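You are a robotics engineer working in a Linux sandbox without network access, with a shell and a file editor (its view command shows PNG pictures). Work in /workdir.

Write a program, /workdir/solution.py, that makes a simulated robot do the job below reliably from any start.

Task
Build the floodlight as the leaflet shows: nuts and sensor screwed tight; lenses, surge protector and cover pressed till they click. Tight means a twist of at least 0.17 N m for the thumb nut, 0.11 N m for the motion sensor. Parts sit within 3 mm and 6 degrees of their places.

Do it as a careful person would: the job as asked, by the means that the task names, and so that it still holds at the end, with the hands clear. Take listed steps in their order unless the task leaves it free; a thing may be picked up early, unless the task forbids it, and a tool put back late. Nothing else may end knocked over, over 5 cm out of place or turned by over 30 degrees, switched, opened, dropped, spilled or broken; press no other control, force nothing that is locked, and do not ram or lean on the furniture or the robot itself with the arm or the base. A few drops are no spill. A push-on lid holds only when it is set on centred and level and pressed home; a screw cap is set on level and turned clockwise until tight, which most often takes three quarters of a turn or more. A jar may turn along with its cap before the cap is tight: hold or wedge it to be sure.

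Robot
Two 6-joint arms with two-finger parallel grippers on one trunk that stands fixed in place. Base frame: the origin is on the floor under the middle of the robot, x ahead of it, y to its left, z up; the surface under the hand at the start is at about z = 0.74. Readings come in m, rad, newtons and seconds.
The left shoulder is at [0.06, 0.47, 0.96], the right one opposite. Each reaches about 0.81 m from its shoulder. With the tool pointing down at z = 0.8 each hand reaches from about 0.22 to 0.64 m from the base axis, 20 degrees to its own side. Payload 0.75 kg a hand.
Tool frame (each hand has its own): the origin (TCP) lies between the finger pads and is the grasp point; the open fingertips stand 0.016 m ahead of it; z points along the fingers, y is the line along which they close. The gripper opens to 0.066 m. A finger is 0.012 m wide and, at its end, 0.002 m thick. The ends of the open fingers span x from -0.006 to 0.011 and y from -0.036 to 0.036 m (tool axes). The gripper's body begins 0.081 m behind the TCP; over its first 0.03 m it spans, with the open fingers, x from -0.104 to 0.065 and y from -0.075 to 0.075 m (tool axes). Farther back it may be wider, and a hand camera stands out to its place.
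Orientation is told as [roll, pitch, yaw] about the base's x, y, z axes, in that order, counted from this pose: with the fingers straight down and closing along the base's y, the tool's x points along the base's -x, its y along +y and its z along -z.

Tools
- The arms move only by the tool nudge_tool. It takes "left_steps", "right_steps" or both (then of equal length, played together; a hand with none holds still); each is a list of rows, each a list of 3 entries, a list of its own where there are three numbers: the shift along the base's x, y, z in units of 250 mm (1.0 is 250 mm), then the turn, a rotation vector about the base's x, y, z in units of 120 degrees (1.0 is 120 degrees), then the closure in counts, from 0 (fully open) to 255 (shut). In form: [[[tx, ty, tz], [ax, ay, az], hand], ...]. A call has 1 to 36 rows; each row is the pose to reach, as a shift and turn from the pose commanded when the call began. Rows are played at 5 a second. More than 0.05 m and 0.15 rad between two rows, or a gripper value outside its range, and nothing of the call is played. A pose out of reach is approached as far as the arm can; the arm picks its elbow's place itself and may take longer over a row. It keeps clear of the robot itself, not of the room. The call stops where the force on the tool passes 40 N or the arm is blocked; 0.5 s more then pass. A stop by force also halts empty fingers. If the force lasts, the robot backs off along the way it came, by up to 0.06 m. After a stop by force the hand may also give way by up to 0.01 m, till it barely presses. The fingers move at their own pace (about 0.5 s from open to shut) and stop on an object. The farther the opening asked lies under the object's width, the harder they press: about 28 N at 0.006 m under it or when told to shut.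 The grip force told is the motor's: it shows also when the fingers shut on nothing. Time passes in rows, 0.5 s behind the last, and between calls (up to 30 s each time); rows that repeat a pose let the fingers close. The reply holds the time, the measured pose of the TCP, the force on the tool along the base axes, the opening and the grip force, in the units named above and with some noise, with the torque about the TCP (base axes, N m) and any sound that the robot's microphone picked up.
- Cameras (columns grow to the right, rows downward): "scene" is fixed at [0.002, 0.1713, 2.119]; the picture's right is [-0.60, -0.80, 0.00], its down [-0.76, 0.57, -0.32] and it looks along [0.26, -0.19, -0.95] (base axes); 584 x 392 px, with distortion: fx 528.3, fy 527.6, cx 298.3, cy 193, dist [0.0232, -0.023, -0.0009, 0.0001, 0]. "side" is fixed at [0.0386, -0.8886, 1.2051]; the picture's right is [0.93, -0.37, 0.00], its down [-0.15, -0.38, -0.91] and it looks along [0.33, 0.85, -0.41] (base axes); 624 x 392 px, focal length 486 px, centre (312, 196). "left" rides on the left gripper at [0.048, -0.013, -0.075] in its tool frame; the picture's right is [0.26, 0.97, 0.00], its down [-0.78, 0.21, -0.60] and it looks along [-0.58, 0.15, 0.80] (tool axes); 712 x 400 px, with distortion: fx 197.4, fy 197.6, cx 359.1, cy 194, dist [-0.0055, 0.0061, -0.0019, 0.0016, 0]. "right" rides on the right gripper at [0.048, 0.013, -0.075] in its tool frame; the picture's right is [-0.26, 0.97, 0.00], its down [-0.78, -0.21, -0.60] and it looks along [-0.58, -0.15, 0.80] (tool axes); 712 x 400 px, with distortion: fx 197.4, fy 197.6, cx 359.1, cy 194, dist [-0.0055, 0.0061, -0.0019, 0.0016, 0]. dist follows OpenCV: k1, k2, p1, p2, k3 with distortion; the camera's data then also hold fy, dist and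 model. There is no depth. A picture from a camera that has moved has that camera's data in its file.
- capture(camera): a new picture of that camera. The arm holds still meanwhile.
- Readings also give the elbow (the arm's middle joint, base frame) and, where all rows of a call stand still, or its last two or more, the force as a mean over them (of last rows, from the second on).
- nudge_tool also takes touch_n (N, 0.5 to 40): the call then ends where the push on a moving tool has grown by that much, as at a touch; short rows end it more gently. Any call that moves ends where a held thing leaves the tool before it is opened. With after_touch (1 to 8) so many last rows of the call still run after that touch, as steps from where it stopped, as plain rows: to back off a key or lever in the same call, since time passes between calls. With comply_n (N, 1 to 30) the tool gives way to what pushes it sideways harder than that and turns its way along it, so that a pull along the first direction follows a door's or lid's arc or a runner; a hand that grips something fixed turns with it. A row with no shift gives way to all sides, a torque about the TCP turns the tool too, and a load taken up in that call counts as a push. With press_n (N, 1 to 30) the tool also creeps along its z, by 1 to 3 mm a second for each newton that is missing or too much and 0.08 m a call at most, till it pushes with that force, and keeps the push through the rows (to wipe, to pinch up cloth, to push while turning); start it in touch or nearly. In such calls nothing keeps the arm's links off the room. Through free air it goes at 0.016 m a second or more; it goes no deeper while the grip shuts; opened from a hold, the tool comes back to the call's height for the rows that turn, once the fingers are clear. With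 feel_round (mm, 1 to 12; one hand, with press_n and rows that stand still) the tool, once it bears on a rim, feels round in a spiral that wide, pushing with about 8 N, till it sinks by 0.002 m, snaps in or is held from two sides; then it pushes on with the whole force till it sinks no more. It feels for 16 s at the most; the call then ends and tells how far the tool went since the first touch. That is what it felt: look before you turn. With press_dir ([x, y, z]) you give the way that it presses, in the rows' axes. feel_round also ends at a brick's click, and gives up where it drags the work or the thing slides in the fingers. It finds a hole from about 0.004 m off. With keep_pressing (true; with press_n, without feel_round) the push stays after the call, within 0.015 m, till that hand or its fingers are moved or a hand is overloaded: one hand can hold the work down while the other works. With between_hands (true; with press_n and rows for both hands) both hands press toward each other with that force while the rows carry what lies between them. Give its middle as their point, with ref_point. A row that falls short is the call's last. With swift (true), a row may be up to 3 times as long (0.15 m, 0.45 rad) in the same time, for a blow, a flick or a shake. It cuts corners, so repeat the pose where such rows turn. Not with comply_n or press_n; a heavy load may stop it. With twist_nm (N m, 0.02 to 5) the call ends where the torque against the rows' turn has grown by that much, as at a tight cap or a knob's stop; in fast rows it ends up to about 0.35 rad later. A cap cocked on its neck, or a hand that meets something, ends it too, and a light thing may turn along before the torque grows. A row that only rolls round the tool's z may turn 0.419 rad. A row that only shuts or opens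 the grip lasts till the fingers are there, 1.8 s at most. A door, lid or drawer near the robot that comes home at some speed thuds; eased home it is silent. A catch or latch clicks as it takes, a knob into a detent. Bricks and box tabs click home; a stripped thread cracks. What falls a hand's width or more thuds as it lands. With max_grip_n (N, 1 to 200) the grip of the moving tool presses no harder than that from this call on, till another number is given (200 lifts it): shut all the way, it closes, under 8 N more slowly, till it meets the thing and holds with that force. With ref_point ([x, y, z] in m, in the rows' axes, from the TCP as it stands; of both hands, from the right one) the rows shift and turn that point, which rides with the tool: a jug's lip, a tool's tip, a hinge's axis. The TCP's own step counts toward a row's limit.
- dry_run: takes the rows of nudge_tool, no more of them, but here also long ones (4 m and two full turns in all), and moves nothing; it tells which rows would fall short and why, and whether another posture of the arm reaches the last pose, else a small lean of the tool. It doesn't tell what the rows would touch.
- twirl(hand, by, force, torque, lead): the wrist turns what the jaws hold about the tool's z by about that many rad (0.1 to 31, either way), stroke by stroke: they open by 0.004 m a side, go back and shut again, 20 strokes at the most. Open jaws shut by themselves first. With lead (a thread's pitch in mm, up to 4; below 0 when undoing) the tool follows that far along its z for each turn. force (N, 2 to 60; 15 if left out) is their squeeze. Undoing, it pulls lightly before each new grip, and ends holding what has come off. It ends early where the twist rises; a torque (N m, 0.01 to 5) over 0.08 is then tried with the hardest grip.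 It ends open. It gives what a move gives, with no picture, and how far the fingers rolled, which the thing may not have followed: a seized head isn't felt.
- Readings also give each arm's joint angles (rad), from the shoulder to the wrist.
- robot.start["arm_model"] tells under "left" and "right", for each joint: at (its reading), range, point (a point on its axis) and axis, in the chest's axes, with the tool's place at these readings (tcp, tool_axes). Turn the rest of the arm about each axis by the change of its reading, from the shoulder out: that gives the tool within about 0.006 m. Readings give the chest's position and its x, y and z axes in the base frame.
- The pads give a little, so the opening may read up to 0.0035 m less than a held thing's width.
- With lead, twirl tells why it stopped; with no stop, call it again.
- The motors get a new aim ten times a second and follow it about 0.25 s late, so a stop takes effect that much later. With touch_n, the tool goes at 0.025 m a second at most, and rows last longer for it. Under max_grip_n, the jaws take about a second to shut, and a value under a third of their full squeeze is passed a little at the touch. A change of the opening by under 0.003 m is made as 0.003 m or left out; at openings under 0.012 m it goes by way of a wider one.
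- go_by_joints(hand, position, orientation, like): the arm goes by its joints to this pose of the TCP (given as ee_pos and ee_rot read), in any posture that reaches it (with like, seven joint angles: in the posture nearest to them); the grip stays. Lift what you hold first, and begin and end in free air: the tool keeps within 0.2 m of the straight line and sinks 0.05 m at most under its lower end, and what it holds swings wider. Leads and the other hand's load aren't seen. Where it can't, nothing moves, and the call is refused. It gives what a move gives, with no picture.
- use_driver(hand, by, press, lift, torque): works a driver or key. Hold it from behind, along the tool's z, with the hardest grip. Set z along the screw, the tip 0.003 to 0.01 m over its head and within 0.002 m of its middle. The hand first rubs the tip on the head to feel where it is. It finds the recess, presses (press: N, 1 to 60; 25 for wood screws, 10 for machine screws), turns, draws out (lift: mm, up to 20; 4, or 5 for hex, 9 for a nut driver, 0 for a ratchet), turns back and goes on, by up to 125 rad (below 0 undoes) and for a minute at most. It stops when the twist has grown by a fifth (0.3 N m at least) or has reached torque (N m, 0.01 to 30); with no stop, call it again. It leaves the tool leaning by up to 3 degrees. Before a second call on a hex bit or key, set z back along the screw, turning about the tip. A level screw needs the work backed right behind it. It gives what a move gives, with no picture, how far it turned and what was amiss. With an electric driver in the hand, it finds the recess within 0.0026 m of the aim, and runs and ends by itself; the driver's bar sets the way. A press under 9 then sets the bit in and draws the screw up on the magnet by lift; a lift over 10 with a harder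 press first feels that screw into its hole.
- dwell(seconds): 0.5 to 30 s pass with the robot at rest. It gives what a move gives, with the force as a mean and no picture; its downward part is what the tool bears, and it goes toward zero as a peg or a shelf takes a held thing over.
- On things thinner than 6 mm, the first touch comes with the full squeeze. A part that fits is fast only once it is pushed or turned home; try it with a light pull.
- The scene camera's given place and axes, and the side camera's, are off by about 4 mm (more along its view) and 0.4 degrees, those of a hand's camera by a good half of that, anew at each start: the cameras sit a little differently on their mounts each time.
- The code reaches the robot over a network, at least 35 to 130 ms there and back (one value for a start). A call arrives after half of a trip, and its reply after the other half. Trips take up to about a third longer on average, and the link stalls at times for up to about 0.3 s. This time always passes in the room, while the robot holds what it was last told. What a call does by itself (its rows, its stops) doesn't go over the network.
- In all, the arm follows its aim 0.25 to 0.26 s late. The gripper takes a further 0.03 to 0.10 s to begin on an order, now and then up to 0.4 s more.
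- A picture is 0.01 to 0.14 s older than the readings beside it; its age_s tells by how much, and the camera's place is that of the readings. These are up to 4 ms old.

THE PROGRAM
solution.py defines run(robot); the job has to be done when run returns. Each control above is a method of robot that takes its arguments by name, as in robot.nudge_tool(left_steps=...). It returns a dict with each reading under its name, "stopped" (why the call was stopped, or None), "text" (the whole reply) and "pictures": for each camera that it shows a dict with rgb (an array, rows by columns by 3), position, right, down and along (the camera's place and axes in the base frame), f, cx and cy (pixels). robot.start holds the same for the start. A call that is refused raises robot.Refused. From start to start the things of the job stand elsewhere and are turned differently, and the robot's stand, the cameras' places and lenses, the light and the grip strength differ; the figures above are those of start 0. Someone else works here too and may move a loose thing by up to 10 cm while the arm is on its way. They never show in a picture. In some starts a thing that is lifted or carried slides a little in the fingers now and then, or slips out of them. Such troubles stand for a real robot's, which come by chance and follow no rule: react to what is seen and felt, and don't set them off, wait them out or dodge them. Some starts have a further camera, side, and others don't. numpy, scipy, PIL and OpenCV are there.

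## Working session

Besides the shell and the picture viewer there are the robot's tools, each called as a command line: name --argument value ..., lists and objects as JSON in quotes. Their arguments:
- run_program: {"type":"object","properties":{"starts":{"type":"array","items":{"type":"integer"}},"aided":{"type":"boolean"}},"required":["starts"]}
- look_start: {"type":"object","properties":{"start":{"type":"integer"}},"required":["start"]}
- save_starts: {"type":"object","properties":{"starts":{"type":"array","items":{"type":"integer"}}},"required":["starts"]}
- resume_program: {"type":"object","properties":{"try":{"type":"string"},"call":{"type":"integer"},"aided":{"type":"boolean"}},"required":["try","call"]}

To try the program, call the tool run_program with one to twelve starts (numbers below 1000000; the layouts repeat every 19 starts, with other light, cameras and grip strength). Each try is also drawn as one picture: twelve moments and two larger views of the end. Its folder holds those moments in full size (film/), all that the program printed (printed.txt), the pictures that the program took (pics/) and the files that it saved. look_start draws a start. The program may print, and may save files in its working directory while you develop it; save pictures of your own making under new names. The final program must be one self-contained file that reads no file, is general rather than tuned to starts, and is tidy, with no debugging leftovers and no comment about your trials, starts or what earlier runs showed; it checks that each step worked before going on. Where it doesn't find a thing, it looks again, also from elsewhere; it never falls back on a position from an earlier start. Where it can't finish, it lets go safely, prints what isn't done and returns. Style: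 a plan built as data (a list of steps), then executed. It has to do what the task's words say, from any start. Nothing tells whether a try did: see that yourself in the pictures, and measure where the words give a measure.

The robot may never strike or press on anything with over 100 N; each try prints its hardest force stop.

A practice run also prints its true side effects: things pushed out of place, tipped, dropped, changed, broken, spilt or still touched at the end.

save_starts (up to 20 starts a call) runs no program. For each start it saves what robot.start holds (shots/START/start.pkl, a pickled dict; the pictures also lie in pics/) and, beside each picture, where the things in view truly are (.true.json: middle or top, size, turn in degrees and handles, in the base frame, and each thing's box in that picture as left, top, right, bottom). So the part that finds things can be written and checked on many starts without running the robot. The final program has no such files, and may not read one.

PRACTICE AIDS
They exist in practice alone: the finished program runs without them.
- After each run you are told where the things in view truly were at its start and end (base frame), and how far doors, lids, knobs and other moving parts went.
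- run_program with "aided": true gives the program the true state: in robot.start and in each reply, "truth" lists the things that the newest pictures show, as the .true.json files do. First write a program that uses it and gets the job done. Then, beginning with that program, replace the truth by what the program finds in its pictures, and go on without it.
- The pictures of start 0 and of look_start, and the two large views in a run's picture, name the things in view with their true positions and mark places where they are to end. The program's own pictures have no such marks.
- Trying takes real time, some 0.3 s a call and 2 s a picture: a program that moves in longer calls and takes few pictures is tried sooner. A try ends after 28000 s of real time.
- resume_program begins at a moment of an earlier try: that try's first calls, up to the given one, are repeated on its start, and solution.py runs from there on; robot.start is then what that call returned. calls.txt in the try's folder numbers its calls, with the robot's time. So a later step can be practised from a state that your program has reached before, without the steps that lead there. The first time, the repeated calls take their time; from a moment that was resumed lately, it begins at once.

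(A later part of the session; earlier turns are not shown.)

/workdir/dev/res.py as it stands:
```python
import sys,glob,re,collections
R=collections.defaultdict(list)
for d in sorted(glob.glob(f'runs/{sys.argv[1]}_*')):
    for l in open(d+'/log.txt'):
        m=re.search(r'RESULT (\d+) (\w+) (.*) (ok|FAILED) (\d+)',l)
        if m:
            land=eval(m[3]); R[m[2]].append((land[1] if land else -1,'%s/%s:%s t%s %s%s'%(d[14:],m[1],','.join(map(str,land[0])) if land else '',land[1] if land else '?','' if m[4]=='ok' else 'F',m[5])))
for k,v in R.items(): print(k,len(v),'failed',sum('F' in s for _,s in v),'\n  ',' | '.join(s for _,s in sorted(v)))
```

```bash
cd /workdir && wc -l src/*.py && python3 dev/res.py 041
```

```text
  112 src/a_geom.py
  202 src/b_shapes.py
  149 src/c_vision.py
  295 src/d_arm.py
  127 src/e_plan.py
  106 src/f_chart.py
  693 src/g_job.py
 1684 total
board 12 failed 3 
   130/0:-48,63,33 t0 F6 | 136/0:-33,263,16 t0 1 | 138/0:-26,259,16 t0 1 | 139/0:-30,251,16 t0 1 | 143/0:-17,173,0 t4 1 | 132/0:-31,182,0 t7 1 | 131/0:-14,102,21 t10 3 | 133/0:-33,212,0 t10 1 | 135/0:-5,33,25 t10 F6 | 134/0:-32,154,0 t15 1 | 137/0:-31,209,0 t26 1 | 140/0:-54,4,23 t41 F6
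plate 9 failed 0 
   136/1:-25,55,36 t0 1 | 138/1:-32,24,36 t0 1 | 139/1:-29,330,16 t0 1 | 143/1:-57,291,16 t0 1 | 131/1:-121,57,0 t6 1 | 132/1:-32,161,0 t14 1 | 134/1:-3,79,27 t16 1 | 133/1:-2,11,23 t22 1 | 137/1:-56,175,0 t174 1
nut 18 failed 0 
   131/2:-99,-174,0 t0 1 | 132/2:-133,27,0 t0 1 | 132/3:-55,98,42 t0 1 | 133/2:-179,9,0 t0 1 | 133/3:131,80,0 t0 1 | 134/2:147,-10,0 t0 1 | 134/3:-91,53,3 t0 1 | 136/2:-37,-89,48 t0 1 | 136/3:-123,104,0 t0 3 | 137/2:-137,88,0 t0 1 | 137/3:42,208,0 t0 1 | 138/3:-170,246,0 t0 1 | 139/2:-97,-131,3 t0 1 | 143/2:-171,122,0 t0 1 | 143/3:-128,116,0 t0 1 | 139/3:-52,85,40 t11 3 | 138/2:-82,-166,-2 t15 2 | 131/3:-21,117,22 t166 1
lens 45 failed 8 
   131/8: t? F6 | 132/8: t? F6 | 131/4:-76,-167,0 t0 1 | 131/5:138,-173,0 t0 1 | 131/6:-91,-459,-740 t0 1 | 133/5:35,-309,0 t0 1 | 133/6:71,-303,0 t0 1 | 133/7:-165,-51,0 t0 1 | 133/8:-91,123,3 t0 1 | 134/4:6,-253,0 t0 1 | 134/6:-122,-204,0 t0 1 | 134/7:-89,-4,3 t0 1 | 136/7:-88,28,3 t0 2 | 137/6:-171,-30,0 t0 F6 | 138/5:-38,-30,38 t0 1 | 138/7:-37,30,38 t0 1 | 138/8:-120,22,0 t0 1 | 139/4:-92,-119,3 t0 1 | 139/5:-114,-65,0 t0 1 | 139/7:133,-59,0 t0 1 | 139/8:72,209,0 t0 1 | 143/5:-98,-58,3 t0 1 | 143/7:113,11,0 t0 2 | 143/8:-95,51,3 t0 1 | 138/4:62,-22,21 t15 2 | 134/5:-6,-108,17 t54 2 | 137/5:-122,-50,-3 t54 F6 | 137/8:-123,-2,-5 t54 F6 | 139/6:-109,-80,-5 t55 2 | 136/8:-55,110,18 t59 2 | 132/4:-286,-153,-605 t90 1 | 132/5:-105,4,-4 t90 1 | 134/8:-358,49,-696 t90 F6 | 137/4:-52,-269,0 t90 F6 | 131/7:-177,20,0 t180 1 | 132/6:-108,-98,0 t180 1 | 132/7:18,178,0 t180 1 | 133/4:10,-215,0 t180 1 | 136/4:-23,-179,0 t180 1 | 136/5:91,-462,0 t180 1 | 136/6:-122,45,0 t180 1 | 137/7:-113,3,0 t180 F6 | 138/6:-118,-153,0 t180 1 | 143/4:68,-205,0 t180 1 | 143/6:-146,0,0 t180 1
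protector 9 failed 0 
   132/9:-140,-96,0 t0 1 | 134/9:-104,-215,0 t0 1 | 137/9:-52,-60,42 t0 1 | 138/9:-58,-149,3 t0 1 | 139/9:-52,-178,0 t0 1 | 143/9:-69,-223,0 t0 1 | 133/9:114,-185,0 t90 3 | 136/9:22,-48,23 t90 1 | 131/9:11,16,23 t157 1
driver 9 failed 0 
   136/10: t? 0 | 132/10:-133,-98,0 t0 1 | 133/10:-149,-90,0 t0 1 | 134/10:42,-464,0 t0 1 | 137/10:-130,-184,0 t0 1 | 143/10:8,-83,23 t0 1 | 139/10:17,-171,0 t5 1 | 138/10:-59,-162,0 t7 1 | 131/10:-61,-203,0 t180 1
cover 9 failed 0 
   131/11:13,-236,0 t0 1 | 132/11:-67,-237,0 t0 1 | 133/11:-169,10,0 t0 1 | 134/11:34,-366,0 t0 1 | 136/11:132,-150,0 t0 1 | 137/11:38,-278,0 t0 1 | 138/11:-74,-259,0 t0 1 | 139/11:160,-228,0 t0 1 | 143/11:63,-252,0 t1 1
sensor 9 failed 1 
   131/12:-83,-251,0 t0 1 | 133/12:-178,-156,0 t0 1 | 136/12:173,-141,0 t0 1 | 137/12:-56,-274,0 t0 1 | 138/12:-102,-282,0 t0 1 | 139/12:-126,-303,0 t0 1 | 143/12:78,-212,0 t0 1 | 132/12:-31,-247,-11 t127 F3 | 134/12:-58,-193,-12 t127 4
```

```bash
cd /workdir && cat src/g_job.py | head -620
```

```text
# ------------------------------------------------------------------------------------------- table

class Table:
    """What is known of the things on the table."""

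    def __init__(self):
        self.body = self.mat = self.leaflet = self.rack = None
        self.loose = []         # the parts that wait
        self.known = []         # the same, as of the look before
        self.mistakes = []      # the parts that weren't where they seemed to be
        self.done = []          # the steps that have worked
        self.assembly = list(BODY_SHAPE)

    def missing(self):
        """The kinds of the parts that are neither built in nor found."""
        kinds = [step.kind for step in PLAN if step not in self.done]
        for thing in self.loose:
            kinds.remove(thing.kind)
        return kinds

    def seat(self, step):
        return self.body.pose @ level(*step.seat)

    def built(self):
        return [Thing(step.kind, self.seat(step)) for step in self.done]

    def build_in(self, step, shape):
        self.assembly += [solid.moved(*step.seat) for solid in shape]
        self.done.append(step)

    def obstacles(self, thing):
        return [other for other in (self.body, self.rack, *self.built(), *self.loose) if other not in (thing, None)]

    def scene(self):
        rack = [(RACK_SHAPE, self.rack.pose)] if self.rack else []
        return [(MAT_SHAPE, self.mat.pose), (self.assembly, self.body.pose), *rack]

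    def heights(self, thing, points):
        """How high all but that thing reaches under or over these points."""
        scene = self.scene() + [(other.kind.looks[0], other.pose) for other in self.loose if other is not thing]
        eye = points.reshape(-1, 3).mean(0) + 1e5 * UP
        rays = unit(points - eye).reshape(-1, 3)
        return np.maximum(eye[2] + rays[:, 2] * cast(scene, eye, rays)[0], TABLE).reshape(points.shape[:-1])

    def bears(self, thing, frame):
        """Whether a part at that pose would neither float nor be sunk into the table."""
        points = carry(frame, thing.kind.skin)
        return (points[:, 2] - self.heights(thing, points)).min() < 9 and points[:, 2].min() > TABLE - 9

    def lift(self, thing, tool, opening):
        """How far a hand at a part has to be raised to clear what lies under it; its body needs a margin."""
        points = hand_points(tool, opening)
        margins = np.maximum(np.linalg.norm(points - tool[..., None, :3, 3], axis=-1) - 40, 0) / 5
        return (self.heights(thing, points) + margins - points[..., 2]).max(-1)

    def find_fixtures(self, chart):
        """Finds the leaflet and the body at first, and the body again if it has been moved."""
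        foot = None if self.leaflet else chart.leaflet()
        if foot is not None:
            self.leaflet = Thing(LEAFLET, foot)
        doubt = spread(4, 4, 0.1, 0.01, 0.01, 3)
        fit = self.body and chart.view.fit(self.assembly, self.body.pose, doubt / 9)
        if not fit or fit.score < 0.45:
            chart.blank([(LEAFLET_SHAPE, self.leaflet.pose)] if self.leaflet else [])
            kind = replace(BODY, looks=[self.assembly]) if self.body else MAT
            if self.body:
                chart.blank_mat()
            fit = chart.view.fit(kind.looks[0], chart.match(kind)[1], doubt)
        if fit.score > 0.45 and not (self.body and near(fit.pose, self.body.pose, 3, 1.5 * DEG)):
            self.body = Thing(BODY, level(*fit.pose[:2, 3], TABLE, heading(fit.pose)))
            self.mat = self.mat or Thing(MAT, self.body.pose)

    def find_parts(self, chart, least_score, most_mismatch, earlier=None):
        """Adds the missing parts that show on the open table, or wherever an earlier chart differs."""
        if not (self.body and self.missing()):
            return
        if earlier:
            chart.blank_unchanged(earlier)
        else:
            chart.blank([(self.assembly, self.body.pose)])
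            chart.blank_mat()
        chart.blank([(thing.kind.looks[0], thing.pose) for thing in (self.leaflet, *self.loose) if thing])
        things = self.large_parts(chart, least_score)
        racked = [thing.pose for thing in things if thing.kind.rest]
        if racked and not self.rack:
            self.rack = Thing(RACK, level(*np.mean(racked, 0)[:2, 3], TABLE, heading(racked[0])))
        spots = [spot for spot in chart.spots() if earlier or not self.rack or self.rack.distance(spot[0]) > 4]
        things += self.small_parts(spots, most_mismatch)
        self.loose += [Thing(thing.kind, self.resting(thing, chart.view.pose[:3, 3])) for thing in things]

    def large_parts(self, chart, least_score):
        things = []
        for kind in sorted((kind for kind in self.missing() if not kind.traits), key=lambda kind: -kind.size[1]):
            score, frame = chart.match(kind)
            if Thing(kind, frame).among(self.mistakes) > 2:
                chart.blank([(kind.looks[0], frame)])
                score, frame = chart.match(kind)
            if score > least_score:
                things.append(Thing(kind, frame))
                chart.blank([(kind.looks[0], frame)])
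        return things

    def small_parts(self, spots, most_mismatch):
        """Shares out the spots among the missing parts. A spot stays what it was, unless that proved a mistake."""
        def cost(kind, point, traits):
            thing = Thing(kind, pose(point))
            mismatch = 0 if thing.among(self.known) else kind.mismatch(traits)
            return min(1, mismatch / most_mismatch + 0.34 * thing.among(self.mistakes))

        kinds = [kind for kind in self.missing() if kind.traits]
        costs = np.reshape([cost(kind, *spot) for kind in kinds for spot in spots], (len(kinds), len(spots)))
        return [Thing(kinds[row], level(*spots[column][0][:2], TABLE))
                for row, column in zip(*linear_sum_assignment(costs)) if costs[row, column] < 1]

    def resting(self, thing, eye):
        """The pose, along the line of sight, in which a part rests on what lies under it."""
        frame, sight = thing.pose, eye - thing.pose[:3, 3]
        share, slope = (0.4, 0) if thing.kind.traits else (0.9, 0.35)
        offsets = share * thing.kind.underside(4) @ frame[:3, :3].T
        for _ in range(2):
            x, y, _ = thing.pose[:3, 3] + sight * (frame[2, 3] - thing.pose[2, 3]) / sight[2]
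            z, along_x, along_y = linprog([1, 0, 0], -np.c_[np.ones(len(offsets)), offsets[:, :2]],
                                          -self.heights(thing, offsets + (x, y, TABLE)),
                                          bounds=[(TABLE, None), (-slope, slope), (-slope, slope)]).x
            frame = pose((x, y, z), (along_y, -along_x, 0)) @ level(0, 0, 0, heading(thing.pose))
        return frame

    def leaflet_distance(self, points):
        """How far these points keep off the leaflet, which leans back."""
        x, y, z = np.moveaxis(carry(inverse(self.leaflet.pose if self.leaflet else level(2000, 0, 0)), points), -1, 0)
        return np.maximum(0.45 * z - 0.89 * x, np.abs(y) - LEAFLET.size[1] / 2)

    def free_spots(self, thing, arms, count, margin=40):
        """So many clear places for a part that these arms are likely to reach, the best first."""
        kind = thing.kind
        yaws = (0,) if kind.turns == ROUND else np.arange(4) * np.pi / 2 / kind.turns
        spots = [level(x, y, TABLE, yaw) for x in range(240, 560, 12) for y in range(-420, 421, 12) for yaw in yaws]
        points = np.array([carry(spot, kind.underside(25)) for spot in spots])
        room = np.min([other.distance(points) for other in self.obstacles(thing)]
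                      + [4 * self.mat.distance(points), self.leaflet_distance(points), points[..., 0] - 190], (0, 2))
        far = np.max([np.linalg.norm(points.mean(1)[:, :2] - arm.pivots[1, :2], axis=1) for arm in arms], 0)
        costs = np.maximum([far - 560, 4 * (margin - room), 235 + margin - points[..., 0].mean(1)], 0).sum(0)
        chosen = []
        for index in np.argsort(costs + np.abs(far - 430) / 10):
            if room[index] > 14 and len(chosen) < count and not any(near(spots[index], at, 30, 0.3) for at in chosen):
                chosen.append(spots[index])
        return chosen


# ------------------------------------------------------------------------------------------ grasps

LEANS = np.array([0, 4, -4, 8, -8, 12, -12, 16, -16, 22, -22, 30, -30]) * DEG
EASY_REACH = 570.0
GRASP_COST = 14
TUMBLED = 25 * DEG


def grasp(kind, lean):
    """The tool's pose in the frame of the part that it holds."""
    tool = level(0, 0, 0, np.pi / 2) @ pose(turn=(0, lean, 0)) @ FINGERS_DOWN @ pose((0, 0, 4 - FINGER_REACH))
    return raised(tool, kind.tips - carry(tool, [(-2, 0, FINGER_REACH), (9, 0, FINGER_REACH)])[:, 2].min())


def makeshift_grasps(kind):
    """Grasps that only serve to move a part: off the middle of a thin one, from all round for any other."""
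    if kind.rest:
        return [pose((0, shift, 0)) @ grasp(kind, lean) for shift in (-60, -30, 30, 60) for lean in LEANS[:9]]
    bulk, sides = kind.looks[0][0], np.array([0] if kind.turns > 2 else [0, 10, -10, 90, -90]) * DEG
    tips = pose((-3.5, 0, (bulk.high - bulk.low) / 4 - FINGER_REACH))
    return [pose((bulk.high + bulk.low) / 2 * UP, (0, side, 0)) @ level(0, 0, 0, np.pi / 2) @ pose(turn=(0, lean, 0))
            @ tips for side in sides for lean in np.arange(7.5, 360, 15) * DEG]


@dataclass
class Approach:
    """A way for a hand to be at a part."""
    cost: float
    arm: Arm
    hold: np.ndarray    # the tool's pose in the part's frame
    frame: np.ndarray   # the part's pose, turned to suit the hand


class Planner:
    """Chooses the arm and the grasp."""

    def __init__(self, table, arms):
        self.table, self.arms = table, arms
        self.variety = 0.0      # how much chance may add to a cost, so that a failed way isn't simply repeated
        self.random = np.random.default_rng(0)

    def costs(self, arm, thing, frame, tools, opening):
        """How awkward each of these poses of the tool is for a part at that pose."""
        foot = np.array([*thing.kind.middle(frame)[:2], thing.kind.span(frame)[0]])
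        upright = arm.within_reach(raised(pose(foot) @ FINGERS_DOWN, 30))
        as_read = arm.forward(arm.solve(upright))[0] @ inverse(upright)
        points, stretch = hand_points(tools, opening), np.linalg.norm(arm.stretch(tools), axis=1)
        room = np.min([other.distance(points) for other in self.table.obstacles(thing) if other.distance(foot) > 3]
                      + [self.table.leaflet_distance(points) / 2 - 4], (0, 2))
        lift = np.maximum(self.table.lift(thing, tools, opening), 0)
        shallow = lift > thing.kind.size[2] - thing.kind.tips - 1.5
        blind = (tools @ arm.mount)[:, 0, 3] - PLATFORM_EDGE < max(8, 60 - 2 * (foot[0] - PLATFORM_EDGE))
        gap = np.minimum(platform_distance(points) + 3, platform_distance(carry(as_read, points)))
        costs = (slant(tools @ FINGERS_DOWN) / (5 * DEG) + arm.roll(tools) ** 2 + 70 * shallow + 30 * blind
                 + np.maximum(10 - room, 0) ** 2 / 5 + lift ** 2 / 2 + 20 * np.maximum(8 - gap, 0)
                 + 2 * (stretch / WRIST_REACH) ** 6 + np.maximum(stretch - EASY_REACH, 0) / 3
                 + self.variety * self.random.random(len(tools)))
        return np.where((gap > -2) & (lift < 13), costs, np.inf)

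    def approaches(self, arm, thing, frame, holds, gap=6):
        """For each hold, the best way for that arm to be at a part with its fingers that far off it."""
        frames = thing.kind.twins(frame)
        tools = frames @ np.array(holds)[:, None]
        usable, costs = arm.reaches(tools), np.full(tools.shape[:2], np.inf)
        if usable.any():
            costs[usable] = self.costs(arm, thing, frame, tools[usable], thing.kind.size[0] + 2 * gap)
        return [Approach(row.min(), arm, hold, frames[row.argmin()]) for hold, row in zip(holds, costs)]

    def route(self, thing, step, stops, makeshifts):
        """The cheapest way to the seat, with a new grasp at any of the stops.

        Gives its cost, the two approaches of its first leg, and whether that is also its last.
        """
        holds = [grasp(thing.kind, lean) for lean in LEANS] + makeshifts
        places = [thing.pose, self.table.seat(step), *stops]
        ways = [[way for arm in self.arms
                 for way in self.approaches(arm, thing, place, holds, 3 if place is places[1] else 6)]
                for place in places]
        costs = np.array([[way.cost for way in row] for row in ways])
        plain = np.tile(np.arange(len(holds)) < len(LEANS), len(self.arms))
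        costs[:, ~plain] += 2
        costs[1, ~plain] = np.inf
        costs[1] *= 3 if step.turns else 1
        costs[1, plain] += np.tile(60 * (np.abs(LEANS) > step.lean), len(self.arms))
        legs = (costs[:, None] + costs).min(2) + GRASP_COST
        totals, next_places = shortest_path(legs, indices=1, return_predecessors=True)
        place = max(next_places[0], 1)
        best = (costs[0] + costs[place]).argmin()
        return totals[0], ways[0][best], ways[place][best], place == 1

    def leg(self, thing, step, free):
        """The approaches for a part's next move, and whether it ends at the seat or on the table."""
        kind, (cost, *leg) = thing.kind, self.route(thing, step, [], [])
        if free and cost > 2 * GRASP_COST:
            tumbled = slant(thing.pose) > TUMBLED and not kind.rest
            stops = self.table.free_spots(thing, self.arms, 10)
            if tumbled:
                stops = stops[:4] + [spot for arm in self.arms for spot in self.table.free_spots(thing, [arm], 4, 90)]
                stops = [stance for spot in stops for stance in kind.stances(spot, (0, 90, 180), 4)]
            cost, *leg = self.route(thing, step, stops, makeshift_grasps(kind) if tumbled or kind.turns == 2 else [])
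        if cost > 300:
            self.table.mistakes.append(thing)
            raise Trouble(f"no hand can take the {kind.name} to its seat")
        return leg

    def refuge(self, thing, origin):
        """A pose on the table at which a part that was taken like that can be left, else where it came from."""
        ways = [way for spot in self.table.free_spots(thing, [origin.arm], 10)
                for way in self.approaches(origin.arm, thing, spot, [origin.hold]) if way.cost < 100]
        return min(ways, key=lambda way: way.cost + apart(way.frame, thing.pose) / 100, default=origin).frame


# --------------------------------------------------------------------------------------------- job

OVER_PARTS, OVER_BODY = TABLE + 45, TABLE + 74
FINGERTIPS = (0, 0, 12)
OUTLOOKS = [(300, 380, -160), (300, 130, -160), (280, 120, 0), (400, 150, 0), (440, 400, 0), (280, 400, 0)]
PROBES = [(0, 0), (0, 0), (1, 0), (0, 1), (-1, 0), (0, -1)]
PUSHES = (12, 18, 24)
ATTEMPTS = 16


class Job:
    """The skills that build the floodlight."""

    def __init__(self, robot):
        self.robot = robot
< truncated lines 277-322 >
...se parts, less and less strictly; gives one of that kind, a stray one first."""
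        table, view = self.table, self.overview()
        table.known, table.loose = table.loose, []
        table.find_parts(Chart(view), 0.76, 2)
        plain = list(table.loose)
        if not (self.before and table.missing()):
            self.before = view
        elif self.arrived and kind in table.missing():
            table.loose.append(Thing(kind, table.seat(self.step)))
        else:
            table.find_parts(Chart(view), 0.4, 40, Chart(self.before))
        table.find_parts(Chart(view), 0.7, 7)
        strict, lax = itertools.tee(itertools.chain(map(Chart, [view]), self.close_ups()))
        charts = itertools.chain(zip(strict, itertools.repeat(5)), zip(lax, itertools.repeat(15)))
        while not any(thing.kind is kind for thing in table.loose):
            chart, most_mismatch = next(charts, (None, 0))
            if chart is None:
                table.loose, table.mistakes = [], []
                raise Trouble(f"no {kind.name} is found")
            if not table.body:
                table.find_fixtures(chart)
            table.find_parts(chart, 0.65, most_mismatch)
        return min((thing for thing in table.loose if thing.kind is kind),
                   key=lambda thing: (thing in plain, thing.pose[1, 3]))

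    def sight_body(self, view, parts=(), extra=()):
        """Fits the body, which these parts may hide and which may have slid."""
        frame = self.table.body.pose
        doubt = self.arm.doubt(view, frame)
        guesses = [(frame, doubt + spread(way, way, 1, 0.3, 0.3, way / 3)) for way in (1.5, 6, 14)]
        return view.find([[*self.table.assembly, *extra]], guesses, [(MAT_SHAPE, self.table.mat.pose), *parts])

    def sight_seat(self, view, part):
        """Sees where the seat is now, with the step's part at about that pose."""
        fit = self.sight_body(view, [(self.step.kind.looks[0], part)])
        if fit.score < 0.42:
            raise Trouble("the body isn't seen")
        seat = fit.pose @ self.approach.frame
        self.seat = raised(seat, (TABLE + self.step.seat[2] - seat[2, 3]) / 2)
        self.table.body.pose = level(*fit.pose[:2, 3], TABLE, heading(fit.pose))

    def sight_part(self, view):
        """Sees how the part sits in the fingers; it may have slid or swivelled between them."""
        kind, part, lever = self.held.kind, self.part(), np.eye(6)
        lever[1, 3] = kind.tips + 4
        firm = kind.doubt(0.4, 1.5, 1, 2.5 if kind.turns < ROUND else 0.3, 0.4, 0.5)
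        slid = lever @ kind.doubt(0.4, 3.5, 3, 6, 0.5, 0.5) @ lever.T
        fit = view.find(kind.looks, [(part, firm), (part, slid)], self.table.scene())
        self.held.pose = inverse(self.arm.tool) @ fit.pose
        if fit.score < 0.45 or (kind.turns == ROUND and not near(fit.pose, part, 5, 5 * DEG)):
            raise Trouble(f"the {kind.name} sits askew in the fingers")

    def sight(self):
        view = self.arm.look()
        self.sight_seat(view, self.part())
        self.placed = False
        self.sight_part(view)

    def sight_stance(self, view, kind, first, frame):
        """Tries a part in all stances; the less likely one is, the more evidence it needs."""
        if first.score > 0.5:
            frame = raised(first.pose, kind.span(frame)[0] - kind.span(first.pose)[0])
        rated, ways = [(1.1 * first.evidence, first)], 8 if kind.turns == ROUND else 4
        trials = [((35,), 10, 0.87)] if kind.rest else [((0,), 2, 0.95), ((180, 90), 2, 0.87), ((45, 135), 14, 0.76)]
        trials = [(stance, doubt, odds) for tilts, doubt, odds in trials for stance in kind.stances(frame, tilts, ways)]
        for (stance, doubt, odds), shape in itertools.product([(frame, 1, 1.0), *trials], kind.looks):
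            axes = np.kron(np.eye(2), stance[:3, :3])
            fit = view.fit(shape, stance, axes.T @ spread(6, 6, 3, doubt, doubt, 15) @ axes, self.table.scene())
            rated.append((odds * fit.evidence * (fit.score > 0.6), fit))
        return max(rated, key=lambda pair: pair[0])[1]

    def sight_loose(self, view, thing, guesses, upset=False):
        """Fits a loose part, which must not be taken for one that is built in, or for one of another size."""
        kind, table, expected = thing.kind, self.table, guesses[0][0]
        fit = view.find(kind.looks, guesses, table.scene())
        if upset:
            fit = self.sight_stance(view, kind, fit, expected)
        other = (any(built.kind is kind and apart(fit.pose, built.pose) < 7 for built in table.built())
                 or (kind.traits and not table.bears(thing, fit.pose)))
        if fit.score < (0.42 if kind.rest else 0.5) or other:
            table.mistakes += [thing] * (3 if fit.score < 0.25 else 1)
            self.arrived = False
            raise Trouble(f"the {kind.name} isn't where it was seen")
        twins = kind.twins(kind.levelled(fit.pose))
        return replace(fit, pose=twins[(twins * expected)[:, :3, :3].sum((1, 2)).argmax()])

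    def calibrate(self, arm):
        """Looks at the body in several postures."""
        self.use(arm)
        side, frame, seen = np.sign(arm.pivots[1, 1]), self.table.body.pose, 0
        for x, y, z, yaw, lean in ((-70, 60, 150, -30, 0), (-20, 60, 95, -100, 0), (20, 50, 90, -165, 0),
                                   (-50, 70, 85, -50, -28), (-60, 20, 85, 25, 0)):
            goal = level(x, y * side, z, yaw * side * DEG) @ pose(turn=(0, lean * DEG, 0)) @ FINGERS_DOWN
            arm.move(pose(frame[:3, 3]) @ goal, rest=2)
            view = arm.look()
            fit = self.sight_body(view, extra=MAT_SHAPE)
            if fit.score > 0.55:
                arm.calibrate(view, fit, frame)
                seen += 1
        if seen < 3:
            raise Trouble(f"the {arm.name} hand doesn't see the body")

    # handling

    def part(self):
        return self.arm.tool @ self.held.pose

    def holding(self, frame):
        """The tool's pose that has the part at that pose, and the part's place in the tool's frame."""
        return frame @ inverse(self.held.pose), self.held.pose[:3, 3]

    def check_grip(self):
        width, _, height = self.held.kind.size
        least, most = (width - 4, width + 3) if abs(self.held.pose[1, 2]) < 0.7 else (0.6 * height, height + 3)
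        if not least < self.arm.opening < most:
            kind, self.held = self.held.kind, None
            raise Trouble(f"the {kind.name} isn't in the fingers")

    def visit(self, thing, approach, upset):
        """Takes the open hand over a part and fits it from there, and the body too if that is near."""
        arm, kind, frame = approach.arm, thing.kind, approach.frame
        length, turn = kind.size[1], 20 if kind.traits else 6
        self.use(arm)
        arm.closure = 0
        arm.travel(raised(frame @ approach.hold @ pose((length / 8, 0, 0)), 50 + length / 4),
                   max(OVER_BODY + 25, kind.span(frame)[1] + 40))
        view = arm.look()
        if self.table.body.distance(frame[:3, 3]) < 30:
            with contextlib.suppress(Trouble):
                self.sight_seat(view, frame)
        flat = level(*frame[:3, 3], heading(frame)) if slant(frame) < TUMBLED else frame
        exact, askew = kind.doubt(9, 9, 1 + length / 70, 0.3, 0.3, turn), kind.doubt(10, 10, 6, 7, 7, turn)
        guesses = [(flat, exact), (frame, askew)][::-1 if 5 * DEG < slant(frame) < TUMBLED else 1]
        return self.sight_loose(view, thing, [*guesses, (flat, 2 * askew)], upset)

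    def surround(self, goal, aside, upright):
        """Brings the open fingers to rest round a part."""
        for _ in range(3):
            self.arm.settle(goal, FINGERTIPS, aside, upright)
            self.arm.bear(0)
            if self.arm.within(goal, FINGERTIPS, aside + 1, upright + 0.5):
                return
        raise Trouble(f"the fingers don't get round the {self.step.kind.name}")

    def pick(self, thing, fit, hold):
        """Takes a part that has been fitted from above; fingertips that have little room feel their way down."""
        arm, kind, opening = self.arm, thing.kind, thing.kind.size[0] + 13
        arm.closure = int(255 * (1 - opening / FULL_OPENING))
        top = kind.middle(fit.pose)[2] + np.abs(fit.pose[2, :3]) @ kind.size / 2
        arm.move(raised(fit.pose @ hold, top + 13 - carry(fit.pose @ hold, FINGERTIPS)[2]), step=25, rest=1)
        doubt = 2 * fit.covariance + kind.doubt(1.5, 1.5, 1, 0.1, 0.1, 1)
        frame = self.sight_loose(arm.look(), thing, [(fit.pose, doubt)]).pose
        lift = self.table.lift(thing, frame @ hold, opening)
        goal = raised(frame @ hold, lift + 3.5 if lift > -2 else 0)
        arm.move(raised(goal, 4), step=7)
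        self.surround(goal, 0.9, 1.8)
        if lift > -2:
            arm.lower(frame @ hold, FINGERTIPS)
            arm.bear(0)
        if lift > -2 and kind.rest:
            arm.open(kind.size[0] + 4)
            arm.lower(frame @ hold, FINGERTIPS)
            arm.bear(0)
        arm.squeeze(FIRM_GRIP)
        self.table.loose.remove(thing)
        self.held = Thing(kind, inverse(hold))
        self.held.pose[::2, 3] = carry(inverse(arm.tool), frame[:3, 3])[::2]
        self.check_grip()
        overhang = PLATFORM_EDGE - carry(frame, kind.skin)[:, 0].min()
        if overhang > 0:
            arm.move(level(overhang + 8, 0, 3) @ arm.tool, step=7)

    def bring(self, frame):
        """Carries the part gently, and no higher than the things on its way call for."""
        goal, way = self.holding(frame)[0], []
        for tool in self.arm.way(goal, 21):
            points = np.vstack([hand_points(tool, self.arm.opening), carry(tool @ self.held.pose, self.held.kind.skin)])
            clear = self.table.body.distance(points * (1, 1, 0) + TABLE * UP) > 27
            way.append(raised(tool, (np.where(clear, OVER_PARTS, OVER_BODY) - points[:, 2]).max()))
        self.arm.move(*way, goal, step=23, rest=1)
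        self.check_grip()

    def release(self):
        self.held = None
        self.arm.bear(0)
        self.arm.open(self.arm.opening + 8, rest=2)
        self.arm.move(raised(self.arm.tool, 45), step=12, rest=1)

    def put_down(self, frame):
        self.bring(raised(frame, 14))
        self.arm.lower(*self.holding(raised(frame, -5)))
        thing = Thing(self.held.kind, pose((*self.part()[:2, 3], frame[2, 3]), frame[:3, :3]))
        self.table.loose.append(thing)
        self.release()
        return thing

    def fetch(self, step):
        """Takes up a part in a grasp that suits its seat, by way of the table if one grasp won't do.

        A part that only has to be laid, and already lies on its seat, is left there.
        """
        thing = self.survey(step.kind)
        for _ in range(14):
            free = not self.turned or apart(thing.pose, self.table.seat(step)) > 15
            start, end, last = self.planner.leg(thing, step, free)
            self.approach, self.seat = replace(end, frame=inverse(self.table.body.pose) @ end.frame), end.frame
            fit = self.visit(thing, start, free and step.kind in self.upset)
            thing.pose = fit.pose
            if not near(fit.pose, start.frame, 12, 10 * DEG):
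                continue
            at_seat = last and apart(fit.pose, self.seat) < 8
            if at_seat and step.fastening == "lay":
                with contextlib.suppress(Trouble):
                    return self.inspect(step)
            self.arm.clicked, self.origin, self.arrived, self.placed = False, start, at_seat, at_seat
            self.pick(thing, fit, start.hold)
            if last:
                return
            thing = self.put_down(end.frame)
        raise Trouble(f"the {step.kind.name} doesn't get to a place from where it can be built in")

    # fastening

    def hover(self, height):
        """Has the part that far over its seat, and looks at both."""
        self.arm.move(self.holding(raised(self.seat, height))[0], step=7, rest=1)
        self.sight()

    def insert(self, step):
        """Sets the part into its guide; where it only rests on the rim, it is lifted and aimed anew."""
        arm, depth = self.arm, step.entry - step.seat[2]
        self.bring(raised(self.seat, depth + 24))
        self.arrived = True
        self.sight()
        self.hover(depth + 12)
        for x, y in PROBES:
            aim = level(x, y, 0) @ self.seat
            arm.settle(*self.holding(raised(aim, depth + 6)), 0.6, 3.5)
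            self.placed = True
            arm.steer(*self.holding(raised(aim, depth)), step=9, force=1)
            if arm.lower(*self.holding(aim)) < step.left:
                self.turned = 0.0
                return
            self.hover(depth + 12)
        raise Trouble(f"the {step.kind.name} doesn't go in")

    def lay(self, step):
        self.release()
        self.inspect(step)

    def press(self, step):
        """Pushes harder and harder till the part clicks."""
        for force in PUSHES:
            if not self.arm.clicked:
                with contextlib.suppress(Trouble):
                    self.arm.bear(force)
        if self.arm.clicked:
            self.persist(self.release)
        else:
            self.hover(step.entry - step.seat[2] + 12)
        if not self.arm.clicked:
            raise Trouble(f"the {step.kind.name} hasn't clicked home")
        self.table.build_in(step, step.kind.looks[0])

    def regrip(self, kind):
        """Lets go of a part on its thread, winds the wrist back and takes it again."""
        def over_seat(height):
            hold = raised(grasp(kind, 0), height)
            return level(*self.seat[:3, 3], heading(arm.tool @ inverse(hold))) @ hold

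        arm = self.arm
        arm.open(kind.size[0] + 16)
        self.surround(over_seat(5.5), 2.5, 3.5)
        arm.spin(ROLL_RANGE - arm.roll(arm.tool))
        self.sight_seat(arm.look(), raised(self.seat, 3))
        self.surround(over_seat(1), 0.9, 2.5)
        arm.open(0)
        self.check_grip()

    def screw(self, step):
        """Spins the part down in a light grip, then tightens it bit by bit in a firm one."""
        arm, torques, free = self.arm, [0.0], step.turns * 2 * np.pi - 1
        arm.bear(0)
        while np.mean(torques[-3:]) < step.torque + 0.09 and sum(t > step.torque for t in torques[-12:]) < 9:
            if self.turned > 2 * free:
                self.turned = 0.0
                raise Trouble(f"the {step.kind.name} doesn't get tight")
            if arm.roll(arm.tool) < 0.1 - ROLL_RANGE:
                self.regrip(step.kind)
            loose = self.turned < free - 0.2
            arm.squeeze(LIGHT_GRIP if loose else FIRM_GRIP)
            angle = free - self.turned if loose else 0.06 if torques[-1] > 0.07 else 0.2
            angle = min(angle, arm.roll(arm.tool) + ROLL_RANGE)
            self.turned += angle
            torque = arm.spin(-angle)
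            torques.append(0 if loose else torque - 0.06)
        arm.spin(0.03)
        self.lay(step)
```

```bash
cd /workdir && sed -n 272,326p src/g_job.py; echo ......; sed -n 618,700p src/g_job.py
```

```text
class Job:
    """The skills that build the floodlight."""

    def __init__(self, robot):
        self.robot = robot
        self.arms = [Arm(robot, "left"), Arm(robot, "right")]
        self.table = Table()
        self.planner = Planner(self.table, self.arms)
        self.arm = None         # the arm that is over the table
        self.held = None        # the part in its fingers, with its pose in the tool's frame
        self.step = None        # the step at hand
        self.before = None      # the fixed camera's view as that began
        self.origin = None      # how the hand has taken the part
        self.approach = None    # how it is to be at the seat, in the body's frame
        self.seat = None        # the seat's pose as last seen, turned to suit the hand
        self.arrived = False    # whether the part may have been left at its seat
        self.placed = False     # whether what guides it may have hold of it
        self.turned = 0.0       # how far it is screwed on
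        self.upset = set()      # the kinds of which a part may have tumbled

    # looking about

    def use(self, arm):
        """Only one arm is over the table at a time."""
        if self.arm not in (arm, None):
            self.park(self.arm)
        self.arm = arm

    def park(self, arm):
        side = np.sign(arm.pivots[1, 1])
        arm.travel(level(300, 600 * side, TABLE + 270, 0.4 * side) @ FINGERS_DOWN, TABLE + 170)
        arm.anchor()

    def overview(self):
        self.use(None)
        view = View(self.robot.capture(camera="scene")["pictures"]["scene"])
        self.table.find_fixtures(Chart(view))
        return view

    def close_ups(self):
        """The table, piece by piece, as the hands see it."""
        for arm in self.arms:
            self.use(arm)
            side, arm.closure = np.sign(arm.pivots[1, 1]), 0
            for x, y, yaw in OUTLOOKS:
                outlook = level(x, y * side, TABLE + 190, yaw * side * DEG)
                arm.travel(outlook @ FINGERS_DOWN, TABLE + 170)
                yield Chart(arm.look(), carry(outlook, (60, 0, 0))[:2], (170, 200))

    def survey(self, kind):
        """Finds the loose parts, less and less strictly; gives one of that kind, a stray one first."""
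        table, view = self.table, self.overview()
        table.known, table.loose = table.loose, []
        table.find_parts(Chart(view), 0.76, 2)
        plain = list(table.loose)
......
        arm.spin(0.03)
        self.lay(step)

    def inspect(self, step):
        """Counts the step as done if the part is seen to sit on its seat."""
        view, kind = self.arm.look(), step.kind
        self.sight_seat(view, self.seat)
        seat, tilt = self.seat @ level(0, 0, 0, -heading(self.approach.frame)), 3 if kind.turns < ROUND else 0.3
        guesses = [(seat, kind.doubt(0.7, 0.7, 0.5, 0.2, 0.2, 0.5)), (seat, kind.doubt(1, 1, 2, tilt, tilt, 1))]
        fit = view.find(kind.looks, guesses, self.table.scene(), convincing=0.9)
        if fit.score < 0.55 or kind.gap(fit.pose, seat) > 3.3:
            raise Trouble(f"the {kind.name} doesn't sit right")
        self.table.build_in(step, fit.shape)

    # the whole

    def attempt(self, step):
        """Does a step, or what is left of it."""
        self.fetch(step)
        if self.held and not (self.placed and self.turned):
            self.insert(step)
        if self.held:
            getattr(self, step.fastening)(step)

    def let_go(self):
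        """Leaves the hand empty and clear; a part that can't be carried off is let down where it is."""
        if self.held and self.arm.opening > 5:
            if self.placed:
                with contextlib.suppress(Trouble):
                    self.arm.lower(*self.holding(raised(self.part(), TABLE - self.held.kind.span(self.part())[0])))
            else:
                self.placed = True
                self.put_down(self.planner.refuge(Thing(self.held.kind, self.part()), self.origin))
        if self.arm and (self.held or self.arm.tool[2, 3] < OVER_BODY + 25):
            self.release()

    def persist(self, action, *arguments):
        """Tries an action till it works; gives whether it has."""
        for failures in range(ATTEMPTS):
            self.planner.variety = min(2 * failures, 8)
            try:
                if failures:
                    self.let_go()
                action(*arguments)
                return True
            except (Trouble, ValueError, self.robot.Refused) as trouble:
                print(f"Trouble: {trouble}")
                self.upset.add(self.step and self.step.kind)
        return False

    def prepare(self):
        for arm in self.arms:
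            arm.anchor()
            self.park(arm)
        self.survey(PLAN[0].kind)
        for arm in self.arms[::-1]:
            self.calibrate(arm)

    def carry_out(self, step):
        self.step, self.before, self.arrived, self.turned = step, None, False, 0.0
        return self.persist(self.attempt, step)

    def finish(self):
        self.let_go()
        self.use(None)


def run(robot):
    job = Job(robot)
    if job.persist(job.prepare):
        for step in PLAN:
            if not job.carry_out(step):
                break
    job.persist(job.finish)
    left = [step.kind.name for step in PLAN if step not in job.table.done]
    print("Not done: " + ", ".join(left) if left else "The floodlight is built.")
```

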